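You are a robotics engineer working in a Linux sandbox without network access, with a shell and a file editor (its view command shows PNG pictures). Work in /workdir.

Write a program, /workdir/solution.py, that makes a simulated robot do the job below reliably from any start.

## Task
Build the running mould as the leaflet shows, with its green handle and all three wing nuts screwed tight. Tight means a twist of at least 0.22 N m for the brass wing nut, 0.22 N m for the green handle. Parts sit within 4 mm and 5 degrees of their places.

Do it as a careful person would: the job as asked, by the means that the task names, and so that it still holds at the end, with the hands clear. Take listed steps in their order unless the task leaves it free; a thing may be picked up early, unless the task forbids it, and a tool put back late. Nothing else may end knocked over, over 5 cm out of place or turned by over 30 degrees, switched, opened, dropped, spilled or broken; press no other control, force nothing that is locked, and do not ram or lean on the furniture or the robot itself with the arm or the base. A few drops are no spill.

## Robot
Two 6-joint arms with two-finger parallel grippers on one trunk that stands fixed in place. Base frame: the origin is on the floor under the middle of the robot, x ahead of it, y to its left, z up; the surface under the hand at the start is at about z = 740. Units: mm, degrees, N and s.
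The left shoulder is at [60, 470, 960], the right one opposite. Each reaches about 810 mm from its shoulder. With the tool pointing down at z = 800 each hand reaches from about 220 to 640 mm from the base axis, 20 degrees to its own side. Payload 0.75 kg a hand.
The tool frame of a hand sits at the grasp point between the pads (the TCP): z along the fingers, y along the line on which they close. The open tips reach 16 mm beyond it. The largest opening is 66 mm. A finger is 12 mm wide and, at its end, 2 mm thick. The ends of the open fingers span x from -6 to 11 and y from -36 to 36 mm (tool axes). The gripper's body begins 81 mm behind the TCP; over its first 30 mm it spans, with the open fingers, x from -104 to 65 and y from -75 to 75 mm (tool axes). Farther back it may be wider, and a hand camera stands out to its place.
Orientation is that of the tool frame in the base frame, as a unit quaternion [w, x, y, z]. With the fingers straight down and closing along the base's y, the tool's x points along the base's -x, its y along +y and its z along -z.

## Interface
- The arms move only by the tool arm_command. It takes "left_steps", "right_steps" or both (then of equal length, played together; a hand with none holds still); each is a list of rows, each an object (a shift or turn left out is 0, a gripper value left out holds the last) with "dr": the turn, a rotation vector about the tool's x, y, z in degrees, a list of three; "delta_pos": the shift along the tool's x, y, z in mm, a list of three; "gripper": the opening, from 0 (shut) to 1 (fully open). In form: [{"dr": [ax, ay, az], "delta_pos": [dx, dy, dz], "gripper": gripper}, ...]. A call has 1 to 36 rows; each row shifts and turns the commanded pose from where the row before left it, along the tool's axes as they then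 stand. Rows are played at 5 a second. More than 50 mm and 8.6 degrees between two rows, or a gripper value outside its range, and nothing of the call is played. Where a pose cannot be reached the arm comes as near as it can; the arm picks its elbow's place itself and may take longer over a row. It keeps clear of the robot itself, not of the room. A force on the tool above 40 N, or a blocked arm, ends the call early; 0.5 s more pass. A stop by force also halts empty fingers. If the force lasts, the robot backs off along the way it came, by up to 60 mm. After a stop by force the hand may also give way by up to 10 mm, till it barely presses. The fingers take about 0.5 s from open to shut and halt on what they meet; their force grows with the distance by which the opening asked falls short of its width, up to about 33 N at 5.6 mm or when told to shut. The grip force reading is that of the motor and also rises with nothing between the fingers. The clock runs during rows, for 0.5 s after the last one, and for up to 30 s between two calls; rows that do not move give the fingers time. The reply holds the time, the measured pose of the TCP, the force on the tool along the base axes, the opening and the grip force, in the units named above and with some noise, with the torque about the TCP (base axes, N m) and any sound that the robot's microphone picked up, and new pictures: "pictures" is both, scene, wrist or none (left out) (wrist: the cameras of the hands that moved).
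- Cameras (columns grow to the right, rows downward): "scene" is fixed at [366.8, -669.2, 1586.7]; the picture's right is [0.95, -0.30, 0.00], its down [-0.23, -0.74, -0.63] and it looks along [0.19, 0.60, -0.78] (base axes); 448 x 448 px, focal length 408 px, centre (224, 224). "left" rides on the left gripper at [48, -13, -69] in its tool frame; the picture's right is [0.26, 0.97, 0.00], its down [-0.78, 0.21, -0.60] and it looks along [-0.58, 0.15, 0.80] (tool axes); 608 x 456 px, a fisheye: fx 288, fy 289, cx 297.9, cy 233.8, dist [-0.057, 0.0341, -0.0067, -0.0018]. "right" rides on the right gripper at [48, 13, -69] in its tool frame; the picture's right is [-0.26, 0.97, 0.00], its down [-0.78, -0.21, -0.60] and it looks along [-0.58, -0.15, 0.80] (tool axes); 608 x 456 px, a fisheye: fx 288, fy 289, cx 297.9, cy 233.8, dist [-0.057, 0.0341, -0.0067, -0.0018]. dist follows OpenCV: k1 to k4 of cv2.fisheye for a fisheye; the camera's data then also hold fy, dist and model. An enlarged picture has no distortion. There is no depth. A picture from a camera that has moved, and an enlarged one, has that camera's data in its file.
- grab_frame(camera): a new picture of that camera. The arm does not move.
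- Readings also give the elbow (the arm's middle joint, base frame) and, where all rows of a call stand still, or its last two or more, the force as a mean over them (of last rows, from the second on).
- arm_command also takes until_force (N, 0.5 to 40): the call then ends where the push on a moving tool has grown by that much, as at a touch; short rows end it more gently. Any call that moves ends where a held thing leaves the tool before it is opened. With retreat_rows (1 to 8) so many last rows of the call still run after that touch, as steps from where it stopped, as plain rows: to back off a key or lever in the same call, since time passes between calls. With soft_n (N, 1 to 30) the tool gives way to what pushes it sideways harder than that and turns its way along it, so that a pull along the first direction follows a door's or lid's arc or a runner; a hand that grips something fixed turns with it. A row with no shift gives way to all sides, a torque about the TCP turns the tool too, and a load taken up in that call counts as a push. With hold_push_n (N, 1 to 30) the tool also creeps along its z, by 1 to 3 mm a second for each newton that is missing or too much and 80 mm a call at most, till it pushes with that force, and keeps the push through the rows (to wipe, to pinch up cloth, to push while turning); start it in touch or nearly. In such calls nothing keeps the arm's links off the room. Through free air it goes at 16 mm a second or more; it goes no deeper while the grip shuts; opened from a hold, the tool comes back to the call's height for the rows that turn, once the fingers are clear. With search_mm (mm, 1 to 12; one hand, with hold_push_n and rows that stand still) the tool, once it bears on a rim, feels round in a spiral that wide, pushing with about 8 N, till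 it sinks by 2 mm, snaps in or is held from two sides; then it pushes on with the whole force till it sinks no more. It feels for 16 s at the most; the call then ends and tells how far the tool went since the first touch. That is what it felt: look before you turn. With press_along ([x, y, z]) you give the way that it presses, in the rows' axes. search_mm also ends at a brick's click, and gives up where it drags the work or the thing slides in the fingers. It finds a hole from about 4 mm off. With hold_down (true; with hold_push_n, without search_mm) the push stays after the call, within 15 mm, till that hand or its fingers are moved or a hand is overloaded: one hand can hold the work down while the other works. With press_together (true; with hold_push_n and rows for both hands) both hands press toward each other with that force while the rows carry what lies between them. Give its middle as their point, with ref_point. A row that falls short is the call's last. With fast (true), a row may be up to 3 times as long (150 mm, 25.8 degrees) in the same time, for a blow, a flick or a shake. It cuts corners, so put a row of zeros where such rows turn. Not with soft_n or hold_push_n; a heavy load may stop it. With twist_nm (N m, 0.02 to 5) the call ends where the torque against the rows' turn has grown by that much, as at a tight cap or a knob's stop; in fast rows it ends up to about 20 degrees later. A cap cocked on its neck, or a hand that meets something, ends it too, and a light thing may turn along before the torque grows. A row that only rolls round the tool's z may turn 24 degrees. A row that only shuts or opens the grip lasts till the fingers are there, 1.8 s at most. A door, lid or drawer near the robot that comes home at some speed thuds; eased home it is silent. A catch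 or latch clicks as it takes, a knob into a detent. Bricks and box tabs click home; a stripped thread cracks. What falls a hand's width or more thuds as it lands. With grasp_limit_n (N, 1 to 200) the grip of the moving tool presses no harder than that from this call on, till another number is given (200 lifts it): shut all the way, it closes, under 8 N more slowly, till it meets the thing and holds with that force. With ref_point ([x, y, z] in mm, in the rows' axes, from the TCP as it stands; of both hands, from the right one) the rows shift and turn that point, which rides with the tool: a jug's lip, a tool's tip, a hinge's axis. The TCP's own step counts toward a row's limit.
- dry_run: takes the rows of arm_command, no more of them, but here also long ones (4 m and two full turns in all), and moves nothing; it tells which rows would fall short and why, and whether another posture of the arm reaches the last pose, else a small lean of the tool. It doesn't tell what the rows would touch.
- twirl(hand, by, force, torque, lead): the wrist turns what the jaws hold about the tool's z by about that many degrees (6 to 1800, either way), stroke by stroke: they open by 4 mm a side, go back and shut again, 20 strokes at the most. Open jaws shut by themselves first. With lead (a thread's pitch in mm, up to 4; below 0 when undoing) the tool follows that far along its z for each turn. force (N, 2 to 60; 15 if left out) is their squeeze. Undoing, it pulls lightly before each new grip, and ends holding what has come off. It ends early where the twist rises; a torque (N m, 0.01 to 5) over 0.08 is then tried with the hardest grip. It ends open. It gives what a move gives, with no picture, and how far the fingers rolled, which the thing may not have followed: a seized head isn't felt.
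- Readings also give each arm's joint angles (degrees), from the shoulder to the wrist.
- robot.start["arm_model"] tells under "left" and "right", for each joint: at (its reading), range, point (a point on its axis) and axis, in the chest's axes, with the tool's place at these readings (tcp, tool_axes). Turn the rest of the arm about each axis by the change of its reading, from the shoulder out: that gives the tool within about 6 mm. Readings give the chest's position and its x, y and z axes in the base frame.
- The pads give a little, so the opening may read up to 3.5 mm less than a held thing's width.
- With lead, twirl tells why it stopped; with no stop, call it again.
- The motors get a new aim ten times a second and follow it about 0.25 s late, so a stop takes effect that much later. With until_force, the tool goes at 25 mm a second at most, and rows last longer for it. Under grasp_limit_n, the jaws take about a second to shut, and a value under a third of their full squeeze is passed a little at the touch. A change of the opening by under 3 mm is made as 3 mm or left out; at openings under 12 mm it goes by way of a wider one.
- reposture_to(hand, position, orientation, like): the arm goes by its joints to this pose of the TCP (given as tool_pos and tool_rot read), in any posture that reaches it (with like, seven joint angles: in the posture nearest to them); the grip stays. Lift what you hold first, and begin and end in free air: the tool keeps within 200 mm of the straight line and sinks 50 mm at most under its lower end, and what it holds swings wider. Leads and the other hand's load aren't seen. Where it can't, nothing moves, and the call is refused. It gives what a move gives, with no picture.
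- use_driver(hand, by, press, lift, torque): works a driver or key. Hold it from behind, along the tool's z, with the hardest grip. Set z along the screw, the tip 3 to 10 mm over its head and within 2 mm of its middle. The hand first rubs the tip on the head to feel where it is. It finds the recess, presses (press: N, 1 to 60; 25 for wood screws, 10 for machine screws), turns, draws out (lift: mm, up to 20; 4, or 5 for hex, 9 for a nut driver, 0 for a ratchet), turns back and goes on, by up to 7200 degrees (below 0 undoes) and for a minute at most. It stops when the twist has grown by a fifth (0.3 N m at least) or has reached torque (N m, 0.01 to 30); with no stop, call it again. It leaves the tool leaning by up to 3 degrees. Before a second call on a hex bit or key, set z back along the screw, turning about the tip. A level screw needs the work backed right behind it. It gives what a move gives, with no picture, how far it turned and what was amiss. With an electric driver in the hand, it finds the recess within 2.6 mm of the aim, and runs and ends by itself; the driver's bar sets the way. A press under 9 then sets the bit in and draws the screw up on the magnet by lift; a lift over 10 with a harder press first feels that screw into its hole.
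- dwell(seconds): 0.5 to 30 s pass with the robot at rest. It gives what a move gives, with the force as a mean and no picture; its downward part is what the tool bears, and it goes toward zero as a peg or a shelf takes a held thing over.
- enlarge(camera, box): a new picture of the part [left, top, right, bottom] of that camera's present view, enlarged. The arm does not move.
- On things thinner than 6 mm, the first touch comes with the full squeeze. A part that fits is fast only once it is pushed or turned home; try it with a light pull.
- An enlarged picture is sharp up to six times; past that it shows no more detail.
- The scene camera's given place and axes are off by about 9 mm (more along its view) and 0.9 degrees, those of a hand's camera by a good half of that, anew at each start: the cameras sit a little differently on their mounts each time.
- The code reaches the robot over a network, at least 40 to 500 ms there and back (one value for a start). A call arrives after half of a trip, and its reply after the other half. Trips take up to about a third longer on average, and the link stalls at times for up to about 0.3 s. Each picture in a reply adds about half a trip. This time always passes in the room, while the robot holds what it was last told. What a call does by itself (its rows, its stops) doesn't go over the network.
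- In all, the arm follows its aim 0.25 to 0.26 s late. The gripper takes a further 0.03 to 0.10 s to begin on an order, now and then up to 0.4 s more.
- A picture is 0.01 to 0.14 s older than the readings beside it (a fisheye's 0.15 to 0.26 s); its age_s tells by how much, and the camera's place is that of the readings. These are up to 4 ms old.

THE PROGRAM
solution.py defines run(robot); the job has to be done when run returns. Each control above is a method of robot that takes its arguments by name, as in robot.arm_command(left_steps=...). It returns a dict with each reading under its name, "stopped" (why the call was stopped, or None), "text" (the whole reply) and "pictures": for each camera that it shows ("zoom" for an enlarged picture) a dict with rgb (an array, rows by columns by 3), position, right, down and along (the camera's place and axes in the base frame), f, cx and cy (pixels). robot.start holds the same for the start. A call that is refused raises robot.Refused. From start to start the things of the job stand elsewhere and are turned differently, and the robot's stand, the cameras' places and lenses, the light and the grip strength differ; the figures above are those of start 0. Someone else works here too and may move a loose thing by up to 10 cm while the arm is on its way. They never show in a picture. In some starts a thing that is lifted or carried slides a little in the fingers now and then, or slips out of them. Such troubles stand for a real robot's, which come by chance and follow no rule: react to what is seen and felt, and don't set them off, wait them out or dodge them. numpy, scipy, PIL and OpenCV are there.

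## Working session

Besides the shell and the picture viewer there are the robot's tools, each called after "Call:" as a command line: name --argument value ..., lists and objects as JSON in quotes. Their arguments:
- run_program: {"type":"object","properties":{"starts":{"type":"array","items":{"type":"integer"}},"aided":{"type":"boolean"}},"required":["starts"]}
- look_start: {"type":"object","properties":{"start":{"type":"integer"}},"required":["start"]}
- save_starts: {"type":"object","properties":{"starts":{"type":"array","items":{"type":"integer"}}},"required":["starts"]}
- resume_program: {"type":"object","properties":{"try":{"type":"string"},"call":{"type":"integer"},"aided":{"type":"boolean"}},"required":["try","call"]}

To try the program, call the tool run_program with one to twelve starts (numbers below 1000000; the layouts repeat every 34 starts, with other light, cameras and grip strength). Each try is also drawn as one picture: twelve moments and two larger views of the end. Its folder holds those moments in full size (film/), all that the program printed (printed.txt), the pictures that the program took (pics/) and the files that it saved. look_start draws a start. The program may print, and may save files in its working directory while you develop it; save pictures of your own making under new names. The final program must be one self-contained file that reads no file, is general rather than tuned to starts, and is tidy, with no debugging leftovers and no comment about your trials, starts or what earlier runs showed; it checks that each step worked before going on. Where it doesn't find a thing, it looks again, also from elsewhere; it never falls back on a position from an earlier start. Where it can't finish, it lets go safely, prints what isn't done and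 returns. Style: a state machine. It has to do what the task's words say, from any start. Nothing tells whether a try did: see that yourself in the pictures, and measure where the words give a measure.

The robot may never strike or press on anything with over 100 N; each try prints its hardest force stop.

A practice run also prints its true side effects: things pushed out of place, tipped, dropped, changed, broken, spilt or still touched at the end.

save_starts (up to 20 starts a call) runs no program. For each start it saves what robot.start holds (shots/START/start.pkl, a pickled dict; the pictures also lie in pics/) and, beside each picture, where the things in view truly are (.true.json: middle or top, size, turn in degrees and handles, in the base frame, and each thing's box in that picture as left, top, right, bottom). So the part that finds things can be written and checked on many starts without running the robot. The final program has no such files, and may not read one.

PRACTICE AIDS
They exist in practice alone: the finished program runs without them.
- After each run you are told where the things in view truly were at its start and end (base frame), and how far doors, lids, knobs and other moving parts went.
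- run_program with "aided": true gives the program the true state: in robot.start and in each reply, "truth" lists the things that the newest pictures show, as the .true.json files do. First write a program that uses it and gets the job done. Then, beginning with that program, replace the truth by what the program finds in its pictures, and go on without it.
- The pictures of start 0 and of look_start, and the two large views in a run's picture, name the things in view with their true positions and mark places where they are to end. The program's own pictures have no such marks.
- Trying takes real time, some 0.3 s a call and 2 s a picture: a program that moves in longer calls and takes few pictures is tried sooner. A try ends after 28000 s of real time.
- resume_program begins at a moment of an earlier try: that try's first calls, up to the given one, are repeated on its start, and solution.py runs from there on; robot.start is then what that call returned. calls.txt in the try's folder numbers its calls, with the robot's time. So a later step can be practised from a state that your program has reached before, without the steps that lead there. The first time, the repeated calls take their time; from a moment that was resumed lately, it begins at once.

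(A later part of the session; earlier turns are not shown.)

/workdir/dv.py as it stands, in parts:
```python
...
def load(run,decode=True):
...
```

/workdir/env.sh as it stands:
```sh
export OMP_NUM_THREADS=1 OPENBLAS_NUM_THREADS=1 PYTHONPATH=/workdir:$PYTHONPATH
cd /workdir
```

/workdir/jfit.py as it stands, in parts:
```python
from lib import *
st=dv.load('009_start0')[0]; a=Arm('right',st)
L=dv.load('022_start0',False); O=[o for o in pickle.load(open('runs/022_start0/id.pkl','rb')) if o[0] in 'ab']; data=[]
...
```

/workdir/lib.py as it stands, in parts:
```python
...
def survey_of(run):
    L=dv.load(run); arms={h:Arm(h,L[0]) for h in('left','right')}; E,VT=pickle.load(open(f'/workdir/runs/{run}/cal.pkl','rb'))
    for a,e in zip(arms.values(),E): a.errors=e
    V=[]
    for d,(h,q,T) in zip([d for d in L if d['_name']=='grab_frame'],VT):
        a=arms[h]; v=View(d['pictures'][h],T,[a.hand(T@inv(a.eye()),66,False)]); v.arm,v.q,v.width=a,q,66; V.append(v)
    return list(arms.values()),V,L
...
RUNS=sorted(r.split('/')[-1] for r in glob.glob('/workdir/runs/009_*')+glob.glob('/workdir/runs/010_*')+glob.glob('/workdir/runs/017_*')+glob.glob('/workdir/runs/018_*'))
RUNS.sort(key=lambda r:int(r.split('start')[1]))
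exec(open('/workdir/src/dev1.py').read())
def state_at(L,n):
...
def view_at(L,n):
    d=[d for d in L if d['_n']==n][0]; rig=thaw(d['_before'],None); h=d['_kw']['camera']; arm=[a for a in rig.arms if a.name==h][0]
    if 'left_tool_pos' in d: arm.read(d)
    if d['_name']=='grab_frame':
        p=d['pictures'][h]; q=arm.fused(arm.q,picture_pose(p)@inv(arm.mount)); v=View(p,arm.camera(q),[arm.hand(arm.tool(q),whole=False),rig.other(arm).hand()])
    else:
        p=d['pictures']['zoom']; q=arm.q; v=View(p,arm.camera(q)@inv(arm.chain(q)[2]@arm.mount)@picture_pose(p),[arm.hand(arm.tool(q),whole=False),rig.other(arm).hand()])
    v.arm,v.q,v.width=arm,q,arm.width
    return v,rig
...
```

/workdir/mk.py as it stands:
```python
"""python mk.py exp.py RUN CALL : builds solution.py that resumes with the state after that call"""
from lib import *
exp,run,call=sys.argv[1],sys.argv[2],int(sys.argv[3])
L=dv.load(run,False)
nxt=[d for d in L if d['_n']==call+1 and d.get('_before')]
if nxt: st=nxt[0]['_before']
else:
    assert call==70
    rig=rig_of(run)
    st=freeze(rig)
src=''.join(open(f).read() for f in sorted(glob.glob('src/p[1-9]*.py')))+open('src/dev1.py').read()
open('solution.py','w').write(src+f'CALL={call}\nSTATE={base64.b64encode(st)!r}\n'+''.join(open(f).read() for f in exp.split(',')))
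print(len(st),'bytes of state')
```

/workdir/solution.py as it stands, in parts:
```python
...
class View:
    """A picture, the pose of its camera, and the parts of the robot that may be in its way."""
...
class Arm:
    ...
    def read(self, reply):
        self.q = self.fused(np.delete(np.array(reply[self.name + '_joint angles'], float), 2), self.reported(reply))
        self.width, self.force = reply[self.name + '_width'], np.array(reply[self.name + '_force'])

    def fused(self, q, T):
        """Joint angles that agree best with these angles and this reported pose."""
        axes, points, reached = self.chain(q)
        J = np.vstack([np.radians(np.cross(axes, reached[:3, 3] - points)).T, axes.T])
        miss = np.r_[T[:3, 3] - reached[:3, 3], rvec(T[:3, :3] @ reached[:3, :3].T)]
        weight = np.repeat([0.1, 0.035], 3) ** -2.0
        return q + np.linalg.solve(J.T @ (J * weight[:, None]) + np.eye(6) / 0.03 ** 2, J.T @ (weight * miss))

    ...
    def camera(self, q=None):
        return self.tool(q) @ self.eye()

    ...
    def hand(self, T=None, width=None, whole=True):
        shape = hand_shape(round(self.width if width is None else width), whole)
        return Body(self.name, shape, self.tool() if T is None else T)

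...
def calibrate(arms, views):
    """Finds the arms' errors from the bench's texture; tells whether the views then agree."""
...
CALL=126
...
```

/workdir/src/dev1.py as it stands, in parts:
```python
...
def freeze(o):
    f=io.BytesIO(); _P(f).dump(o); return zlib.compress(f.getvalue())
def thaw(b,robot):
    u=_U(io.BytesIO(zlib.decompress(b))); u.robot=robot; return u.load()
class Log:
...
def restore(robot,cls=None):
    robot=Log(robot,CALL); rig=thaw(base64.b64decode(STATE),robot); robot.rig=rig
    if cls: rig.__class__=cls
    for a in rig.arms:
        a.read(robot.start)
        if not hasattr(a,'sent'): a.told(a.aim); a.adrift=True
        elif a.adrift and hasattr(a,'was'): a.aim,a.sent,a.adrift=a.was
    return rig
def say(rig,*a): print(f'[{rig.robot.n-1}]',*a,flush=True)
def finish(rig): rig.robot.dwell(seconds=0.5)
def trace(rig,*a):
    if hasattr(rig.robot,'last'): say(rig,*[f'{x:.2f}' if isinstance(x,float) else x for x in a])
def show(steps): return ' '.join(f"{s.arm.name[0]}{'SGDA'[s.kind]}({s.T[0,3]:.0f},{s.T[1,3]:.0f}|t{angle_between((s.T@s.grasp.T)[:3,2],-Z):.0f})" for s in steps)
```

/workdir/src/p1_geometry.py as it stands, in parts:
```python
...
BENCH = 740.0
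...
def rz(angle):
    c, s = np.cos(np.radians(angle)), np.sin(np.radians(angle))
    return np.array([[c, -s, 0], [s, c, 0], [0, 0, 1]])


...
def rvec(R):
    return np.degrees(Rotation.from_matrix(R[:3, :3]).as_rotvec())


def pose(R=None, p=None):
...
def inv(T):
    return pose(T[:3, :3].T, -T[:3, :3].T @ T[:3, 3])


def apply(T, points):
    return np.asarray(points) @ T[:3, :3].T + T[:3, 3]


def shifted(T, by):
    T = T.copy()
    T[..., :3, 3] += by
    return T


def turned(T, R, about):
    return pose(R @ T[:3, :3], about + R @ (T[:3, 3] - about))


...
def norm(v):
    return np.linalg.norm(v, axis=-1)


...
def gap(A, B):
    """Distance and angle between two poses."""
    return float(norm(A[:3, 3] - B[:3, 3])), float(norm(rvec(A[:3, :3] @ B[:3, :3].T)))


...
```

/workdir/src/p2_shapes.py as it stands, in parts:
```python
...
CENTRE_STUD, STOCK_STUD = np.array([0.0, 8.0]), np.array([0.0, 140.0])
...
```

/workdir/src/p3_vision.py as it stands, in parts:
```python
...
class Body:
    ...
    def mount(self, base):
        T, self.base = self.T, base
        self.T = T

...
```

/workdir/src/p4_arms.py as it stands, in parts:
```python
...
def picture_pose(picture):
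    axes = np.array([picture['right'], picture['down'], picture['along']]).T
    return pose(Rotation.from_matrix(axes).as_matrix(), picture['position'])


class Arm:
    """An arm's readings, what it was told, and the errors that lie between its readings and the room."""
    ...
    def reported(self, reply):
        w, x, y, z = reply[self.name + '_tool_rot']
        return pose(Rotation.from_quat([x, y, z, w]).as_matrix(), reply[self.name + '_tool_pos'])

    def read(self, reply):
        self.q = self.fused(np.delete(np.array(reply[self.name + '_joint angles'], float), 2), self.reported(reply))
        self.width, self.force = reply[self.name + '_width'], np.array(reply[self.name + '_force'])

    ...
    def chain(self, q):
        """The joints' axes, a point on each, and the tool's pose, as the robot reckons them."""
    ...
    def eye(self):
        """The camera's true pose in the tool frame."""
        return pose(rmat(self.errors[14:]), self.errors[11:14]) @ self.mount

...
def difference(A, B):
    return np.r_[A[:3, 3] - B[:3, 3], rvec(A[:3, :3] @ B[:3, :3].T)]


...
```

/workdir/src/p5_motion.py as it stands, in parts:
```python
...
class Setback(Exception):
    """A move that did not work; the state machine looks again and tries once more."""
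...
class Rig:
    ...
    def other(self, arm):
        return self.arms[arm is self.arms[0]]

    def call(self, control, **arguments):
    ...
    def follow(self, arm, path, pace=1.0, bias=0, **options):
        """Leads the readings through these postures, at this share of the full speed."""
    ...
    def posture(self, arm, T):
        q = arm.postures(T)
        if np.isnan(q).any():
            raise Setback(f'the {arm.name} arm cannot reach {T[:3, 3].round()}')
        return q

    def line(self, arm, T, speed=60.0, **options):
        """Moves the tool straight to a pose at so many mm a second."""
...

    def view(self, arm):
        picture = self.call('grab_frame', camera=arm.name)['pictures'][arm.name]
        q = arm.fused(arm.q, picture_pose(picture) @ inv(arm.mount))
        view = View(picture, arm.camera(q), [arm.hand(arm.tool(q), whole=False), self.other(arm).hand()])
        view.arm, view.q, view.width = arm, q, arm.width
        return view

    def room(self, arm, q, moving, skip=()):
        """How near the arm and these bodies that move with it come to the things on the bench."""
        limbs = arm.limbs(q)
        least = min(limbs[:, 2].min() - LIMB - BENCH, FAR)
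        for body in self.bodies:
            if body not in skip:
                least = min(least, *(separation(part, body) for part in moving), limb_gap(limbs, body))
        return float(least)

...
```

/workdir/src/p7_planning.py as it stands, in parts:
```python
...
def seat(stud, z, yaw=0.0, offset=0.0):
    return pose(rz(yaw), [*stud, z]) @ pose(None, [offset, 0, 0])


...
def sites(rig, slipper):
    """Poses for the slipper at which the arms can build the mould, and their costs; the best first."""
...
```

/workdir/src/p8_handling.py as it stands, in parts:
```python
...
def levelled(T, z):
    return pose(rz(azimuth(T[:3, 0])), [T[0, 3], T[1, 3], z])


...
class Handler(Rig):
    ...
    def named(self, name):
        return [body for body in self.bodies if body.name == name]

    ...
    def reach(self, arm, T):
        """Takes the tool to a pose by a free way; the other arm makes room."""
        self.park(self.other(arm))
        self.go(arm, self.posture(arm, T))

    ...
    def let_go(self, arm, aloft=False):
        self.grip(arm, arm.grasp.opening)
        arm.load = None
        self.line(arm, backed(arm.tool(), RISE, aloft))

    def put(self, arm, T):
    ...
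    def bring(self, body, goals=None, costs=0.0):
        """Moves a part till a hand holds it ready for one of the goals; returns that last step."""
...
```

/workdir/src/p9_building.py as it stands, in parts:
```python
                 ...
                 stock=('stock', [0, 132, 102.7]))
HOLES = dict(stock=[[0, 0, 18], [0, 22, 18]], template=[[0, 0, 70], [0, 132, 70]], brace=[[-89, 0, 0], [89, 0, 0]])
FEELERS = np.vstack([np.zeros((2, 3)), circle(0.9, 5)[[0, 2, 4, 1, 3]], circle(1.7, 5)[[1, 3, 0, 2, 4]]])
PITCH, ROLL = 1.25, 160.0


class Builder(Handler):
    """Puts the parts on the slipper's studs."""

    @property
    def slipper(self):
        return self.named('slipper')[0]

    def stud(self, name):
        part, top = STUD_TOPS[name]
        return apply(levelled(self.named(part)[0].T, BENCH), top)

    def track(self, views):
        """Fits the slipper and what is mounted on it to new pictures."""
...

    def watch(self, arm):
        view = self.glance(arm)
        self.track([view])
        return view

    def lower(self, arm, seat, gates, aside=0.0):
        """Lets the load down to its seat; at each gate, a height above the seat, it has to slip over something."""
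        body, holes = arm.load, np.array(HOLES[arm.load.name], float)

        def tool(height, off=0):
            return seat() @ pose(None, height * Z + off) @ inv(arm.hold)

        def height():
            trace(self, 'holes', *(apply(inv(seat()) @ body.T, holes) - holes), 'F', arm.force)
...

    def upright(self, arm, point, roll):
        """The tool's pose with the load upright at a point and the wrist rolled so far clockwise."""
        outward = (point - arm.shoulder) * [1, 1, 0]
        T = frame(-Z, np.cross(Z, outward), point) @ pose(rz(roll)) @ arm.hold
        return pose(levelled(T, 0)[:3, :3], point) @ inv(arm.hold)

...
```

```bash
. /workdir/env.sh; cat > tmp/c1.py <<'E'
from lib import *
np.set_printoptions(precision=3)
for runs in (['009_start0','019_start0','021_start0','024_start0'],['017_start4'],['010_start13','012_start13','013_start13','015_start13'],['018_start21']):
  for h in ('left','right'):
    D=[];E=[]
    for run in runs:
        L=dv.load(run,False); a=Arm(h,dv.load(runs[0],False)[0])
        for i,d in enumerate(L):
            if h+'_tool_pos' in d:
                q=np.delete(np.array(d[h+'_joint angles'],float),2); D.append(difference(a.reported(d),a.chain(q)[2]))
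            if d['_name']=='grab_frame' and d['_kw']['camera']==h and h+'_tool_pos' in L[i-1]:
                p=d['pictures'][h]; E.append(np.r_[picture_pose(p)[:3,3]-apply(a.chain(q)[2],[47.82,12.68*a.side,-69.38]), rvec(inv(a.chain(q)[2])@picture_pose(p)@inv(a.mount))])
    print(runs[0],h,'tool-joints',np.mean(D,0),np.std(D,0)); print('       cam-joints',np.mean(E,0),np.std(E,0))
print(p['position'],p['right'].tolist(),p['along'].tolist())
E
timeout 100 python tmp/c1.py
```

```text
009_start0 left tool-joints [-0.022  0.022 -0.008 -0.008  0.021  0.043] [0.279 0.271 0.375 0.063 0.074 0.064]
       cam-joints [-0.035 -0.796 -0.099 -0.116 -0.098 -0.056] [0.285 0.224 0.389 0.07  0.057 0.051]
009_start0 right tool-joints [ 0.148  0.12   0.179 -0.026 -0.101 -0.036] [0.161 0.134 0.181 0.036 0.06  0.052]
       cam-joints [ 0.263 -0.218  0.145 -0.029 -0.09  -0.08 ] [0.172 0.216 0.308 0.053 0.065 0.033]
017_start4 left tool-joints [ 0.091 -0.018  0.023 -0.01  -0.018  0.044] [0.191 0.208 0.277 0.05  0.059 0.061]
       cam-joints [ 0.114 -0.862 -0.122  0.041  0.001 -0.044] [0.168 0.306 0.431 0.04  0.052 0.044]
017_start4 right tool-joints [ 0.063 -0.024 -0.02   0.022 -0.01  -0.026] [0.225 0.219 0.298 0.049 0.056 0.059]
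       cam-joints [ 0.369 -0.43   0.037  0.    -0.008  0.027] [0.264 0.249 0.253 0.028 0.041 0.036]
010_start13 left tool-joints [ 0.058 -0.049  0.006  0.002 -0.058  0.046] [0.206 0.159 0.234 0.064 0.051 0.058]
       cam-joints [-0.622 -0.127 -0.098 -0.07  -0.082 -0.076] [0.279 0.227 0.308 0.035 0.033 0.034]
010_start13 right tool-joints [ 0.07  -0.032 -0.054  0.008 -0.017 -0.058] [0.233 0.254 0.245 0.06  0.07  0.065]
       cam-joints [-0.161 -0.292  0.187  0.059 -0.079  0.054] [0.273 0.251 0.283 0.044 0.051 0.052]
018_start21 left tool-joints [ 0.105  0.1   -0.028  0.001 -0.026  0.079] [0.255 0.246 0.281 0.057 0.097 0.061]
       cam-joints [-0.382 -0.822 -0.107  0.011 -0.088  0.008] [0.218 0.268 0.21  0.05  0.048 0.039]
018_start21 right tool-joints [ 0.027 -0.054 -0.027  0.    -0.034 -0.04 ] [0.235 0.221 0.32  0.053 0.089 0.067]
       cam-joints [ 0.195 -0.512  0.116  0.051 -0.085  0.119] [0.156 0.179 0.339 0.063 0.051 0.051]
[ 550.  -524.4 1041.5] [-0.1096, -0.8401, -0.5313] [0.0755, 0.5259, -0.8472]
```

```bash
. /workdir/env.sh
python - <<'E'
import re
s=open('/workdir/src/p5_motion.py').read()
old=s[s.index("    def view(self, arm):"):s.index("    def room(self")]
new='''    def view(self, arm):
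        picture = self.call('grab_frame', camera=arm.name)['pictures'][arm.name]
        view = View(picture, arm.camera(), [arm.hand(whole=False), self.other(arm).hand()])
        view.arm, view.q, view.width = arm, arm.q, arm.width
        return view

'''
open('/workdir/src/p5_motion.py','w').write(s.replace(old,new))
s=open('/workdir/lib.py').read()
s=s.replace("q=arm.fused(arm.q,picture_pose(p)@inv(arm.mount)); v=View","q=arm.q; v=View")
open('/workdir/lib.py','w').write(s)
E
cat > recal.py <<'E'
from lib import *
for run in [r for r in RUNS if re.search(sys.argv[1],r)] if (re:=__import__('re')) else 0:
    t=time.time(); L=dv.load(run); arms={h:Arm(h,L[0]) for h in('left','right')}; V=[]
    old=pickle.load(open(f'runs/{run}/cal.pkl','rb'))
    for d in L[:71]:
        if 'left_tool_pos' in d:
            for a in arms.values(): a.read(d)
        if d['_name']=='grab_frame':
            a=arms[d['_kw']['camera']]; v=View(d['pictures'][a.name],a.camera(),[a.hand(whole=False)]); v.arm,v.q,v.width=a,a.q,a.width; V.append(v)
    ok=calibrate(list(arms.values()),V)
    r=np.array([difference(v.T,v.arm.camera(v.q)) for v in V]); o=np.array([difference(v.T,T) for v,(h,q,T) in zip(V,old[1])])
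    print(run,ok,'res',r.std(0),'moved',o.mean(0)[:3],f'{time.time()-t:.0f}s',flush=True)
    pickle.dump(([a.errors for a in arms.values()],[(v.arm.name,v.q,v.T) for v in V]),open(f'runs/{run}/cal.pkl','wb'))
E
rm -f tmp/rig_*.pkl; (timeout 500 python recal.py 'start(0|1|2|4|13)$'); tail -40 runs/013_start13/printed.txt | cut -c1-220; tail -25 runs/013_start13/solution.py | cut -c1-250
```

```text
009_start0 True res [0.19 0.22 0.17 0.05 0.03 0.03] moved [-0.07  0.21  0.02] 15s
009_start1 True res [0.19 0.22 0.16 0.05 0.04 0.04] moved [-0.1  -0.21 -0.11] 14s
017_start2 True res [0.2  0.26 0.15 0.04 0.04 0.03] moved [-0.04 -0.17  0.04] 14s
017_start4 True res [0.18 0.19 0.17 0.04 0.04 0.04] moved [0.01 0.24 0.1 ] 14s
010_start13 True res [0.22 0.22 0.2  0.04 0.03 0.03] moved [-0.02 -0.05 -0.19] 14s
[130 t=245.3] unwound [-1.1  -5.48 25.31] tilt [-0.11  0.33] yaw -50.8 F [-2.3 -4.4 -1.2] M [0.09, -0.05, -0.07] w 39.4 q6 -160
[133 t=249.2] above [ 0.02 -0.15  3.8 ] tilt [-0.    0.15] yaw -50.8 F [-3.8 -5.4 -0.3] M [0.04, -0.03, 0.03] w 39.4 q6 -160
[135 t=None] look slipper 0.69 [ 0.41 -0.65  0.05 -0.01  0.03 -0.11] [433.34 -35.53 791.53]
[137 t=None] inspect nut 0.78 [-0.02 -0.    0.14  0.1   0.19  0.09] 39.4
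[145 t=262.0] above [-0.05  0.85  2.61] tilt [-0.04 -0.16] yaw -50.9 F [-0.1 -0.6 -2. ] M [0.09, 0.01, 0.05] w 39.4 q6 -160
[146 t=263.2] cmd 0 [-0.58 -0.23  1.02] tilt [0.06 0.04] yaw -50.8 F [-0.4 -0.3  1.8] M [-0.06, 0.03, -0.07] w 39.4 q6 -160
[147 t=264.5] cmd -2 [-0.95 -0.86 -1.23] tilt [0.23 0.36] yaw -50.8 F [0.4 1.2 5.2] M [0.02, 0.05, -0.04] w 39.4 q6 -160
[148 t=265.6] cmd -4 [-1.02 -0.92 -1.22] tilt [0.23 0.37] yaw -50.8 F [1.7 2.3 7.5] M [-0.01, 0.11, -0.03] w 39.4 q6 -160
[149 t=267.4] cmd -6 [-0.91 -1.86 -1.13] tilt [0.28 0.63] yaw -50.8 F [ 0.9  2.1 10.6] M [-0.03, 0.03, 0.04] w 39.2 q6 -160
[151 t=270.4] turn 40 [-0.81 -2.4  -1.5 ] tilt [0.35 0.64] yaw -90.6 F [-3.5 -6.3  2.3] M [0.11, -0.11, 0.08] w 39.2 q6 -120
[152 t=273.0] turn 80 [-0.89 -1.98 -1.55] tilt [0.36 0.34] yaw -130.7 F [-0.1 -1.8  2.9] M [-0.04, -0.02, 0.09] w 39.2 q6 -80
[153 t=275.6] turn 120 [-1.24 -0.25 -1.93] tilt [0.45 0.12] yaw -170.7 F [-4.7 -5.6  2.9] M [0.06, -0.09, 0.11] w 39.0 q6 -40
[154 t=278.3] turn 160 [-0.52 -0.56 -2.81] tilt [0.06 0.22] yaw 149.5 F [-3.2 -5.6  0. ] M [0.03, -0.12, 0.1] w 38.9 q6 0
[155 t=280.9] turn 200 [-0.46 -0.3  -4.15] tilt [0.21 0.12] yaw 109.1 F [-1.7 -1.8  2. ] M [0.17, -0.01, 0.08] w 38.5 q6 40
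[156 t=283.5] turn 240 [-0.4   0.71 -4.27] tilt [-0.02  0.04] yaw 69.0 F [ 3.8  5.8 -0.5] M [0.04, -0.01, 0.07] w 38.4 q6 80
[157 t=286.1] turn 280 [-0.4   0.33 -4.75] tilt [0.17 0.2 ] yaw 29.3 F [3.7 6.3 0.4] M [-0.13, 0.08, 0.1] w 38.4 q6 119
[158 t=288.7] turn 320 [-0.2   1.26 -4.79] tilt [0.04 0.11] yaw -11.0 F [ 0.4 -0.3 -4.9] M [0.1, 0.03, 0.08] w 38.3 q6 160
[161 t=None] inspect nut 0.67 [-0.3  -0.13 -2.47  0.   -0.09 -0.6 ] 38.3
def xbring(rig,b,goals,pics=False):
    for _ in range(8):
        steps=Plan(rig,b,goals).steps(); s=steps[0]; say(rig,show(steps)); o=rig.other(s.arm)
        if s.kind==START:
            rig.go(o,PARK); b.T=s.T; xpick(rig,s.arm,b,s.grasp); held(s.arm,s.grasp)
            if pics: zoom(rig,s.arm,b.centre,32)
        elif s.kind==DOWN: xput(rig,s.arm,s.T)
        else: return steps
def run(robot):
    rig=restore(robot); L,R=rig.arms; S=nearest(rig,'slipper',[0,0]); arm=R; nut=arm.load
    top=S.T@seat(HIGH_STUD,102.8)
    def where(tag):
        P=inv(top)@arm.tool()@arm.hold; say(rig,tag,P[:3,3],'tilt',P[:2,2]*57.3,'yaw',round(azimuth(P[:3,0]),1),'F',arm.force,'M',rig.robot.last[arm.name+'_wrist_torque'],'w',arm.width,'q6',round(arm.q[5]))
    q=arm.q.copy(); q[5]=-160; rig.follow(arm,[q],0.7); where('unwound')
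    P=inv(top)@arm.tool()@arm.hold; yaw=azimuth(P[:3,0])
    def at(z,a=0): return top@pose(rz(yaw-a),[0,0,z])@inv(arm.hold)
    rig.line(arm,at(4)); rig.settle(arm,at(4)); where('above'); xlook(rig,arm,S); xinspect(rig,arm); top=S.T@seat(HIGH_STUD,102.8)
    rig.settle(arm,at(2),0.4,8); where('above')
    for z in (0,-2,-4,-6):
        rig.follow(arm,[rig.posture(arm,at(z))],0.1); where(f'cmd {z}')
    rig.view(arm)
    for a in range(40,321,40):
        rig.follow(arm,[rig.posture(arm,at(-6,a))],1); where(f'turn {a}')
    rig.view(arm); xinspect(rig,arm)
    finish(rig)
```

```bash
. /workdir/env.sh; python - <<'E'
s=open('/workdir/src/p9_building.py').read()
old=s[s.index("    def lower(self"):s.index("    def upright(self")]
new='''    def feed(self, arm, goal, points, floor, step=2.5):
        """Lowers the load towards a pose in short steps, till these points of it are down to floor above it.

        It ends early where the load stands on something. Returns the height that is left.
        """
        def height():
            return (apply(arm.load.T, points) - apply(goal(), points))[:, 2].max()

        stalls, left = 0, height()
        while left > floor and stalls < 2:
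            down = min(step, max(left - floor, 2.5)) if not stalls else 3.5
            self.follow(arm, [self.posture(arm, shifted(goal(), (left - down) * Z) @ inv(arm.hold))], 0.1)
            self.watch(arm, True)
            stalls, left = stalls + 1 if left - height() < 1 else 0, height()
            trace(self, 'feed', *(apply(inv(goal()) @ arm.load.T, points) - points).round(1), 'F', arm.force, 'tip', f'{rvec(arm.hold)[1]:.1f}')
        return left

    def lower(self, arm, seat, gates):
        """Lets the load down on its seat. Each gate is a hole in the load and the height where it meets its stud."""
        body, holes = arm.load, np.array([hole for hole, _ in gates], float)
        aside = 4 * X * (body.name == 'template')

        def above(height, off=np.eye(4)):
            return shifted(seat() @ off, height * Z) @ inv(arm.hold)

        self.reach(arm, above(90 if aside.any() else gates[0][1] + 25, pose(None, aside)))
        self.watch(arm)
        if aside.any():
            self.feed(arm, lambda: seat() @ pose(None, aside), holes, gates[0][1] + 8, 10)
        self.line(arm, above(gates[0][1] + 7), 30)
        self.watch(arm)
        for index, (hole, height) in enumerate(gates):
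            self.feed(arm, seat, holes, height + 4, 5)
            for off in feelers(holes[index], holes[0]):
                if self.feed(arm, lambda: seat() @ off, holes[:index + 1], height - 7) < height - 6:
                    break
                self.line(arm, above(height + 3), 20)
                self.watch(arm)
            else:
                raise Setback(f'the {body.name} does not go over its studs')
        if self.feed(arm, seat, holes, -3, 5) > 2.5:
            raise Setback(f'the {body.name} does not go home')
        self.let_go(arm)
        body.T = seat()
        body.mount(self.slipper)
        body.height = body.seat[2, 3]
        self.watch(arm)

'''
s=s.replace(old,new)
s=s.replace('''HOLES = dict(stock=[[0, 0, 18], [0, 22, 18]], template=[[0, 0, 70], [0, 132, 70]], brace=[[-89, 0, 0], [89, 0, 0]])
''','')
s=s.replace('''PITCH, ROLL = 1.25, 160.0
''','''PITCH, ROLL = 1.25, 160.0


def feelers(hole, pivot):
    """Small moves that feel for a stud with a hole; once the pivot sits on its own stud, they turn about that."""
    if (hole == pivot).all():
        return [pose(None, off) for off in FEELERS]
    return [turned(np.eye(4), rz(np.degrees(off / norm(hole - pivot))), pivot) for off in (0, 0, 1, -1, 0, 2, -2, 1, -1, 3, -3)]
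''')
s=s.replace("def watch(self, arm):","def watch(self, arm, quiet=False):\n        self.quiet = quiet").replace("        self.track([view])\n","        self.track([view])\n        self.quiet = False\n")
open('/workdir/src/p9_building.py','w').write(s)
s=open('/workdir/src/dev1.py').read()
s=s.replace("if hasattr(rig.robot,'last'): say","if hasattr(rig.robot,'last') and not getattr(rig,'quiet',0): say")
open('/workdir/src/dev1.py','w').write(s)
E
cat > src/x1.py <<'E'
def run(robot):
    rig=restore(robot,Builder); S=rig.slipper; st=rig.named('stock')[0]; te=rig.named('template')[0]
    if CALL==70:
        P,c=sites(rig,S); say(rig,c[:3],gap(P[0],S.T))
        if gap(P[0],S.T)[0]>1: 
            s=rig.bring(S,P,c); rig.put(s.arm,s.T)
    if not st.base:
        seat_=lambda: levelled(S.T,BENCH)@seat(CENTRE_STUD,0)
        s=rig.bring(st,[seat_()]); rig.lower(s.arm,seat_,[([0,0,18],62),([0,25,18],21.5)])
    if not te.base:
        seat_=lambda: levelled(st.T,BENCH)
        s=rig.bring(te,[seat_()]); rig.lower(s.arm,seat_,[([0,132,70],32.7),([0,0,70],13.6)])
    h=rig.named('handle')[0]
    s=rig.bring(h,[pose(rz(a),rig.stud('centre')) for a in range(0,360,30)])
    finish(rig)
E
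python mk.py src/x1.py 009_start0 70
```

```text
4405 bytes of state
```

Call:
resume_program --try "009_start0" --call 70 --aided true

```text
start 0: the program crashed; ended at 209 s after 42 calls; force stops 0; side effects: none; picture: runs/025_start0/film.png
truly, at the start (base frame, mm): mould slipper middle [542.0, 8.0, 791.0], turned -57.0 degrees; mould stock middle [481.0, 213.0, 791.0], turned -78.0 degrees; zinc template middle [455.0, 308.0, 789.0], turned -93.0 degrees; red brace middle [476.0, -281.0, 746.0], turned 84.0 degrees; red brace middle [578.0, -306.0, 746.0], turned 95.0 degrees; green handle middle [621.0, -153.0, 757.0], turned 7.0 degrees; brass wing nut middle [362.0, 53.0, 748.0], turned -103.0 degrees; brass wing nut middle [365.0, -423.0, 748.0], turned -66.0 degrees; brass wing nut middle [673.0, -384.0, 748.0], turned -175.0 degrees; template rest middle [456.0, 308.0, 781.0], turned -93.0 degrees
truly, at the end (base frame, mm): mould slipper middle [397.0, -43.0, 791.0], turned -120.0 degrees; mould stock middle [374.0, 120.0, 749.0], turned 118.0 degrees; zinc template middle [455.0, 308.0, 789.0], turned -93.0 degrees; red brace middle [476.0, -281.0, 746.0], turned 84.0 degrees; red brace middle [578.0, -306.0, 746.0], turned 95.0 degrees; green handle middle [621.0, -153.0, 757.0], turned 7.0 degrees; brass wing nut middle [298.0, -54.0, 747.0], turned 31.0 degrees; brass wing nut middle [365.0, -423.0, 748.0], turned -66.0 degrees; brass wing nut middle [673.0, -384.0, 748.0], turned -175.0 degrees; template rest middle [456.0, 308.0, 781.0], turned -93.0 degrees; leaflet middle [816.0, -55.0, 873.0], turned -79.0 degrees
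[70] [5.29 5.97 6.02] (153.57263491146966, 63.48798389216229)
[70] lS(545,11|t30) lG(400,-40|t30)
[76] confirm slipper 0.56 [-0.29  1.25 -0.45 -0.13 -0.36 -0.12]
[79] confirm slipper 0.53 [ 0.55 -0.95  0.97  0.25  0.47  0.03]
[87] inspect slipper 0.60 [ 0.06  0.44 -0.    0.05 -0.28  0.18] 43.50
[87] lG(400,-40|t30)
[90] inspect slipper 0.51 [-0.06  0.01  0.09 -0.02 -0.08 -0.01] 43.50
[99] confirm slipper 0.58 [0.47 0.22 0.04 0.1  0.14 0.22]
[99] lS(428,204|t30) lG(407,-44|t30)
[103] confirm stock 0.90 [ 0.    0.25  0.25  0.12 -0.02 -0.08]
[106] confirm stock 0.85 [ 0.37  0.2   0.03  0.37 -0.18  0.03]
[111] inspect stock 0.74 [ 0.46  0.38  0.07  0.1   0.67 -0.2 ] 17.30
[111] lG(407,-44|t30)
Traceback (most recent call last):
  File "solution.py", line 1841, in run
    s=rig.bring(st,[seat_()]); rig.lower(s.arm,seat_,[([0,0,18],62),([0,25,18],21.5)])
                               ~~~~~~~~~^^^^^^^^^^^^^^^^^^^^^^^^^^^^^^^^^^^^^^^^^^^^^^
  File "solution.py", line 1749, in lower
    self.reach(arm, above(90 if aside.any() else gates[0][1] + 25, pose(None, aside)))
    ~~~~~~~~~~^^^^^^^^^^^^^^^^^^^^^^^^^^^^^^^^^^^^^^^^^^^^^^^^^^^^^^^^^^^^^^^^^^^^^^^^
  File "solution.py", line 1588, in reach
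    self.go(arm, self.posture(arm, T))
    ~~~~~~~^^^^^^^^^^^^^^^^^^^^^^^^^^^
  File "solution.py", line 947, in go
    self.follow(arm, self.route(arm, goal), 0.7 if arm.load else 1.0)
    ~~~~~~~~~~~^^^^^^^^^^^^^^^^^^^^^^^^^^^^^^^^^^^^^^^^^^^^^^^^^^^^^^
  File "solution.py", line 863, in follow
    return self.play(arm, aims + aims[-1:], **options)
           ~~~~~~~~~^^^^^^^^^^^^^^^^^^^^^^^^^^^^^^^^^^
  File "solution.py", line 845, in play
    raise Setback(f'the {arm.name} arm was stopped: {reply["stopped"]}')
<run_path>.Setback: the left arm was stopped: stopped in row 8 (left hand): the held thing left the tool; the commanded pose is now the measured one
```

View /workdir/runs/025_start0/film.png

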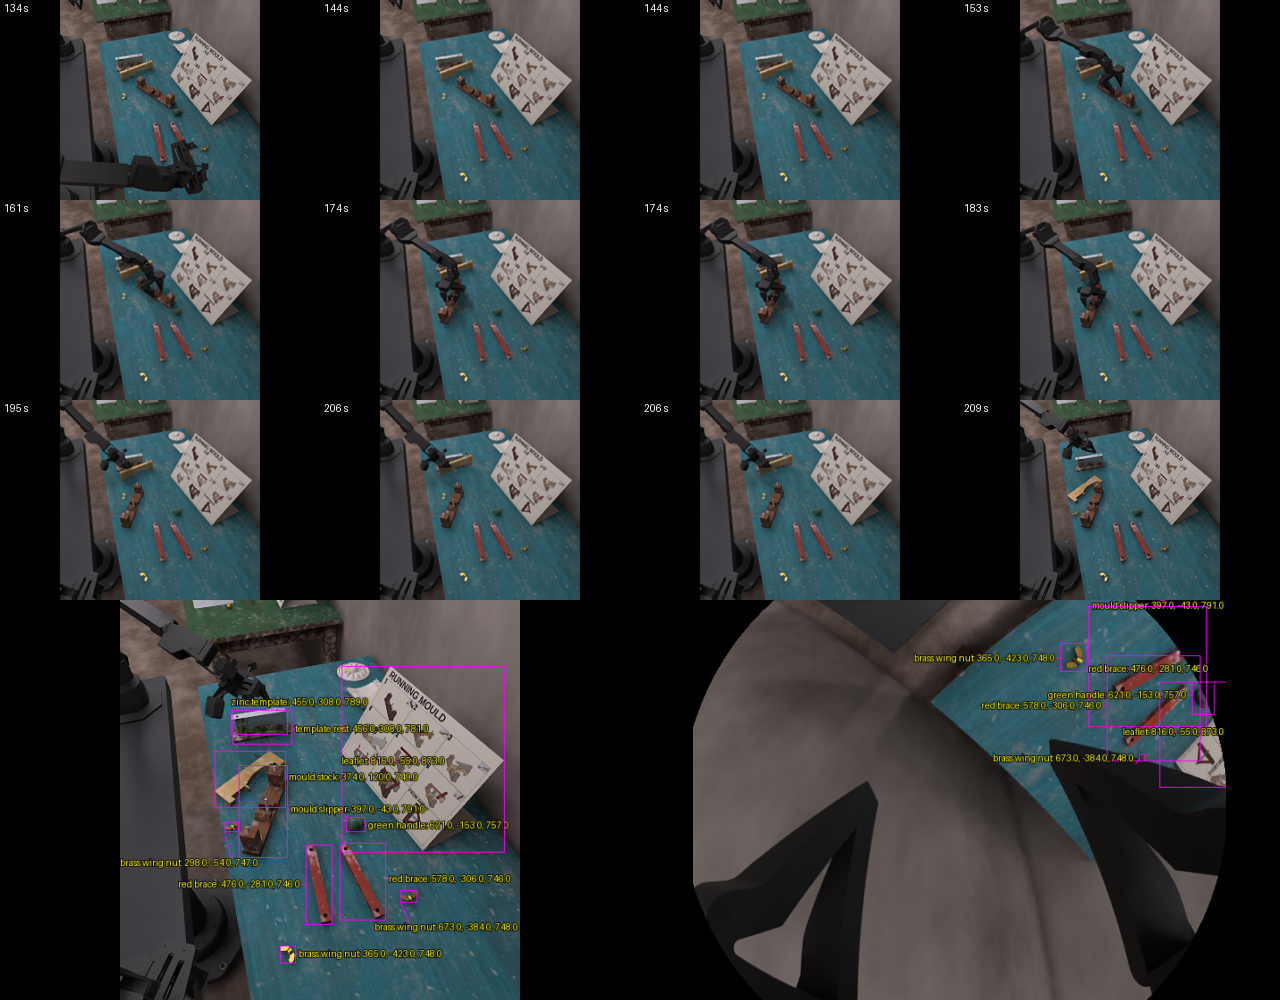

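```bash
. /workdir/env.sh; tail -12 runs/025_start0/calls.txt | cut -c1-200; cat > tmp/c1.py <<'E'
from lib import *
L=dv.load('025_start0',False)
for d in L[-6:]:
    print(d['_n'],d['_name'],d.get('t'),d.get('left_tool_pos'),d.get('left_width'),d.get('left_grip_force'),d.get('stopped'),d.get('left_joint angles'))
print(L[-1].get('text'))
for r in L[-1]['_kw']['left_steps']: print(r)
for d in L:
    for t in d.get('truth') or []:
        if 'nut' in t['name'] and t['centre'][1]>-200: print(d['_n'],t['centre'],t['yaw'],t['tilt'])
E
python tmp/c1.py
```

```text
101 194.5 s arm_command
102 195.5 s arm_command
103 195.7 s grab_frame
104 198.1 s arm_command
105 199.0 s arm_command
106 199.2 s grab_frame
107 201.4 s arm_command
108 202.9 s arm_command
109 204.7 s arm_command
110 205.7 s arm_command
111 205.9 s grab_frame
112 209.1 s arm_command
107 arm_command 201.4 [431.1, 212.9, 798.7] 34.6 0.0 None [45.0, 28.3, 0.0, 109.0, -43.4, 36.2, -87.4]
108 arm_command 202.9 [431.0, 212.9, 798.8] 17.3 32.3 None [45.2, 28.4, 0.0, 109.0, -43.9, 36.4, -86.7]
109 arm_command 204.7 [429.2, 213.0, 841.4] 17.3 33.6 None [45.2, 22.6, 0.0, 108.1, -37.6, 41.6, -94.4]
110 arm_command 205.7 [429.5, 212.7, 841.9] 17.3 33.0 None [45.2, 22.6, 0.0, 108.0, -37.6, 41.6, -94.7]
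111 grab_frame None None None None None None
112 arm_command 209.1 [466.7, 144.0, 978.1] 0.0 25.9 stopped in row 8 (left hand): the held thing left the tool; the commanded pose is now the measured one [47.4, 18.2, 0.0, 87.5, -29.5, 53.6, -90.5]
t: 209.1
left_tool_pos: [466.7, 144.0, 978.1]
left_tool_rot: [0.078, 0.928, 0.238, 0.275]
left_force: [0.4, -1.6, 0.8]
left_wrist_torque: [0.04, 0.03, -0.05]
left_width: 0.0
left_grip_force: 25.9
left_joint angles: [47.4, 18.2, 0.0, 87.5, -29.5, 53.6, -90.5]
left_elbow: [161.8, 359.0, 1226.1]
right_tool_pos: [226.8, -565.8, 1068.7]
right_tool_rot: [0.048, 0.259, 0.965, -0.014]
right_force: [-0.1, -0.8, -0.1]
right_wrist_torque: [-0.03, -0.01, 0.01]
right_width: 65.9
right_grip_force: 0.2
right_joint angles: [-29.8, -35.5, 0.0, 120.0, -0.1, 89.8, 0.3]
right_elbow: [-49.1, -406.9, 1239.0]
left joints allow a turn about the tool's z of: [80.0, -260.0]
chest position: [-0.0, 0.1, 960.1]
chest axes: [[1.0, 0.0, 0.0], [0.0, 1.0, 0.0], [0.0, 0.0, 1.0]]
heard: thud
stopped in row 8 (left hand): the held thing left the tool; the commanded pose is now the measured one
{'delta_pos': [13.9, 13.0, -16.5], 'dr': [-1.12, 0.98, -4.07], 'gripper': 0.0}
{'delta_pos': [15.6, 12.7, -17.2], 'dr': [-1.42, 0.95, -3.87], 'gripper': 0.0}
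{'delta_pos': [14.6, 13.0, -17.9], 'dr': [-1.48, 0.77, -3.84], 'gripper': 0.0}
{'delta_pos': [13.4, 13.2, -18.4], 'dr': [-1.54, 0.58, -3.82], 'gripper': 0.0}
{'delta_pos': [12.4, 13.3, -18.9], 'dr': [-1.58, 0.39, -3.78], 'gripper': 0.0}
{'delta_pos': [11.2, 13.5, -19.5], 'dr': [-1.62, 0.22, -3.74], 'gripper': 0.0}
{'delta_pos': [-18.6, 8.6, 14.6], 'dr': [0.2, -1.67, 5.66], 'gripper': 0.0}
{'delta_pos': [-12.2, 12.0, 4.7], 'dr': [-0.84, -1.24, 4.55], 'gripper': 0.0}
{'delta_pos': [-11.6, 12.6, 4.9], 'dr': [-0.91, -1.17, 4.55], 'gripper': 0.0}
{'delta_pos': [-11.0, 13.1, 5.3], 'dr': [-0.98, -1.11, 4.55], 'gripper': 0.0}
{'delta_pos': [-10.4, 13.5, 5.5], 'dr': [-1.05, -1.04, 4.55], 'gripper': 0.0}
{'delta_pos': [-9.8, 13.9, 5.9], 'dr': [-1.12, -0.97, 4.56], 'gripper': 0.0}
{'delta_pos': [-9.1, 14.3, 6.2], 'dr': [-1.18, -0.89, 4.56], 'gripper': 0.0}
{'delta_pos': [-8.5, 14.7, 6.5], 'dr': [-1.23, -0.82, 4.56], 'gripper': 0.0}
{'delta_pos': [-7.7, 14.9, 6.7], 'dr': [-1.29, -0.73, 4.57], 'gripper': 0.0}
{'delta_pos': [-7.1, 15.2, 7.0], 'dr': [-1.32, -0.64, 4.56], 'gripper': 0.0}
{'delta_pos': [-6.4, 15.4, 7.3], 'dr': [-1.37, -0.56, 4.57], 'gripper': 0.0}
{'delta_pos': [-5.7, 15.6, 7.6], 'dr': [-1.39, -0.47, 4.57], 'gripper': 0.0}
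{'delta_pos': [-2.7, 8.7, 4.3], 'dr': [-0.78, -0.22, 2.51], 'gripper': 0.0}
{'delta_pos': [-1.4, 5.2, 2.7], 'dr': [-0.47, -0.11, 1.51], 'gripper': 0.0}
{'delta_pos': [-0.5, 1.9, 1.0], 'dr': [-0.17, -0.04, 0.55], 'gripper': 0.0}
{'delta_pos': [-0.0, -0.0, -0.0], 'dr': [-0.0, -0.0, -0.0], 'gripper': 0.0}
70 [362.0, 53.0, 748.0] -103.0 90
71 [362.0, 53.0, 748.0] -103.0 90
72 [362.0, 53.0, 748.0] -103.0 90
73 [362.0, 53.0, 748.0] -103.0 90
74 [362.0, 53.0, 748.0] -103.0 90
75 [362.0, 53.0, 748.0] -103.0 90
76 [362.0, 53.0, 748.0] -103.0 90
77 [362.0, 53.0, 748.0] -103.0 90
78 [362.0, 53.0, 748.0] -103.0 90
79 [362.0, 53.0, 748.0] -103.0 90
80 [362.0, 53.0, 748.0] -103.0 90
81 [362.0, 53.0, 748.0] -103.0 90
82 [362.0, 53.0, 748.0] -103.0 90
83 [362.0, 53.0, 748.0] -103.0 90
84 [362.0, 53.0, 748.0] -103.0 90
85 [362.0, 53.0, 748.0] -103.0 90
86 [362.0, 53.0, 748.0] -103.0 90
87 [362.0, 53.0, 748.0] -103.0 90
88 [362.0, 53.0, 748.0] -103.0 90
89 [362.0, 53.0, 748.0] -103.0 90
90 [362.0, 53.0, 748.0] -103.0 90
91 [362.0, 53.0, 748.0] -103.0 90
92 [362.0, 53.0, 748.0] -103.0 90
93 [362.0, 53.0, 748.0] -103.0 90
94 [362.0, 53.0, 748.0] -103.0 90
95 [362.0, 53.0, 748.0] -103.0 90
96 [362.0, 53.0, 748.0] -103.0 90
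97 [362.0, 53.0, 748.0] -103.0 90
98 [362.0, 53.0, 748.0] -103.0 90
99 [362.0, 53.0, 748.0] -103.0 90
100 [362.0, 53.0, 748.0] -103.0 90
101 [362.0, 53.0, 748.0] -103.0 90
102 [362.0, 53.0, 748.0] -103.0 90
103 [362.0, 53.0, 748.0] -103.0 90
104 [362.0, 53.0, 748.0] -103.0 90
105 [362.0, 53.0, 748.0] -103.0 90
106 [362.0, 53.0, 748.0] -103.0 90
107 [362.0, 53.0, 748.0] -103.0 90
108 [362.0, 53.0, 748.0] -103.0 90
109 [362.0, 53.0, 748.0] -103.0 90
110 [362.0, 53.0, 748.0] -103.0 90
111 [362.0, 53.0, 748.0] -103.0 90
112 [298.0, -54.0, 747.0] 31.0 90
```

```bash
. /workdir/env.sh
python - <<'E'
s=open('/workdir/mk.py').read()
s=s.replace("else:\n    assert","""if nxt and int(run[:3])<25 and call!=70:
    rig=thaw(st,Log.__new__(Log)); base=[r for r in RUNS if r.split('_')[1]==run.split('_')[1]][0]
    for a,e in zip(rig.arms,pickle.load(open(f'runs/{base}/cal.pkl','rb'))[0]): a.errors=e
    st=freeze(rig)
if call==70 or not nxt:
    assert""").replace("if nxt: st=nxt[0]['_before']\n","if nxt: st=nxt[0]['_before']\n")
open('/workdir/mk.py','w').write(s)
E
cat mk.py | head -20; python mk.py src/x1.py 021_start0 126
```

```text
"""python mk.py exp.py RUN CALL : builds solution.py that resumes with the state after that call"""
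from lib import *
exp,run,call=sys.argv[1],sys.argv[2],int(sys.argv[3])
L=dv.load(run,False)
nxt=[d for d in L if d['_n']==call+1 and d.get('_before')]
if nxt: st=nxt[0]['_before']
if nxt and int(run[:3])<25 and call!=70:
    rig=thaw(st,Log.__new__(Log)); base=[r for r in RUNS if r.split('_')[1]==run.split('_')[1]][0]
    for a,e in zip(rig.arms,pickle.load(open(f'runs/{base}/cal.pkl','rb'))[0]): a.errors=e
    st=freeze(rig)
if call==70 or not nxt:
    assert call==70
    rig=rig_of(run)
    st=freeze(rig)
src=''.join(open(f).read() for f in sorted(glob.glob('src/p[1-9]*.py')))+open('src/dev1.py').read()
open('solution.py','w').write(src+f'CALL={call}\nSTATE={base64.b64encode(st)!r}\n'+''.join(open(f).read() for f in exp.split(',')))
print(len(st),'bytes of state')
4574 bytes of state
```

Call:
resume_program --try "021_start0" --call 126 --aided true

```text
start 0: the program crashed; ended at 377 s after 124 calls; force stops 0; side effects: none; picture: runs/026_start0/film.png
truly, at the start (base frame, mm): mould slipper middle [542.0, 8.0, 791.0], turned -57.0 degrees; mould stock middle [481.0, 213.0, 791.0], turned -78.0 degrees; zinc template middle [455.0, 308.0, 789.0], turned -93.0 degrees; red brace middle [476.0, -281.0, 746.0], turned 84.0 degrees; red brace middle [578.0, -306.0, 746.0], turned 95.0 degrees; green handle middle [621.0, -153.0, 757.0], turned 7.0 degrees; brass wing nut middle [362.0, 53.0, 748.0], turned -103.0 degrees; brass wing nut middle [365.0, -423.0, 748.0], turned -66.0 degrees; brass wing nut middle [673.0, -384.0, 748.0], turned -175.0 degrees; template rest middle [456.0, 308.0, 781.0], turned -93.0 degrees
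truly, at the end (base frame, mm): mould slipper middle [394.0, -45.0, 791.0], turned -121.0 degrees; mould stock middle [450.0, -78.0, 791.0], turned -120.0 degrees; zinc template middle [461.0, -85.0, 777.0], turned -120.0 degrees; red brace middle [476.0, -281.0, 746.0], turned 84.0 degrees; red brace middle [578.0, -306.0, 746.0], turned 95.0 degrees; green handle middle [621.0, -153.0, 757.0], turned 7.0 degrees; brass wing nut middle [362.0, 53.0, 748.0], turned -103.0 degrees; brass wing nut middle [365.0, -423.0, 748.0], turned -66.0 degrees; brass wing nut middle [673.0, -384.0, 748.0], turned -175.0 degrees; leaflet middle [816.0, -55.0, 873.0], turned -79.0 degrees; template rest middle [456.0, 307.0, 781.0], turned -94.0 degrees
0.4  1.7  0.5] [-0.4  1.7  0.7] F [-4.2  7.9  4.4] tip 107.4
[185] track 0.73 [ 0.41  0.11  0.14  0.04  0.01 -0.06] stock [-0.19  0.75 -0.04]
[185] lS(389,314|t30) lG(404,-47|t30)
[190] confirm template 0.94 [ 0.14  2.94 -0.16  2.22  0.1  -0.04]
[193] confirm template 0.90 [-0.11  0.1  -0.04  0.16 -0.15 -0.  ]
[201] inspect template 0.88 [ 0.97 -0.74 -0.02  0.07  0.05  0.51] 22.60
[201] lG(404,-47|t30)
[204] inspect template 0.91 [-1.43  0.32 -4.15  0.31 -3.11 -0.2 ] 22.60
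[204] track 0.90 [ 0.77  0.82 -0.    0.   -0.    0.25] stock [0.24 0.   0.18]
[207] feed [-0.7 -1.  75.3] [-0.8 -1.  76.4] F [  7.7 -12.2  -2.4] tip 109.2
[210] feed [-1.  -1.5 62.6] [-0.8 -1.5 63.2] F [ 1.5 -1.5  0.4] tip 109.4
[213] feed [-0.4 -1.7 48.1] [-0.3 -1.7 49.6] F [0.4 0.2 1. ] tip 109.9
[216] feed [-1.2 -0.5 32.3] [-0.9 -0.5 33.4] F [ 1.6 -3.7  0.5] tip 110.1
[219] inspect template 0.92 [-0.37  0.39  1.39 -0.02  0.95 -0.18] 22.60
[219] track 0.95 [ 0.91  1.16 -0.   -0.02  0.01  0.17] stock [ 0.02 -0.    0.17]
[222] feed [-0.3 -1.1 30.3] F [-7.   9.  -0.9] tip 110.5
[225] feed [-0.8  0.2 26.6] F [-2.2  3.6  0.5] tip 110.5
[228] feed [-1.2 -0.6 19.6] F [ 1.  -1.2 -0.3] tip 110.5
[231] feed [-1.2 -0.5 15.8] [-0.5 -0.5 16.1] F [ 1.7 -1.2  0.9] tip 110.5
[234] feed [ 0.4 -1.1  9. ] [-0.7 -1.1 10. ] F [-2.8  5.4  0.1] tip 110.4
[237] feed [ 0.6 -1.1  2.3] [ 0.2 -1.1  3.6] F [-3.9  7.3 -0.6] tip 110.4
[240] feed [0.8 0.1 0.1] [ 0.1  0.1 -0.1] F [ 0.3 -2.8  4.2] tip 110.3
[243] feed [0.8 0.8 0.1] [ 0.5  0.8 -0.2] F [-6.1 10.1  3.9] tip 110.2
[246] feed [0.8 1.  0.3] [ 0.6  1.  -0.1] F [ 0.  -0.4  6. ] tip 110.0
[250] track 0.84 [-0.34 -0.68  0.   -0.04  0.1  -0.12] stock [-0.27 -0.05 -0.14]
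Traceback (most recent call last):
  File "solution.py", line 1846, in run
    s=rig.bring(h,[pose(rz(a),rig.stud('centre')) for a in range(0,360,30)])
  File "solution.py", line 1655, in bring
    step, *later = Plan(self, body, goals, costs).steps()
                   ~~~~~~~~~~~~~~~~~~~~~~~~~~~~~~~~~~~~^^
  File "solution.py", line 1391, in steps
    chain, before = self.cheapest(), self.cost.copy()
                    ~~~~~~~~~~~~~^^
  File "solution.py", line 1376, in cheapest
    raise Setback(f'no way to move the {self.body.name}')
<run_path>.Setback: no way to move the handle
```

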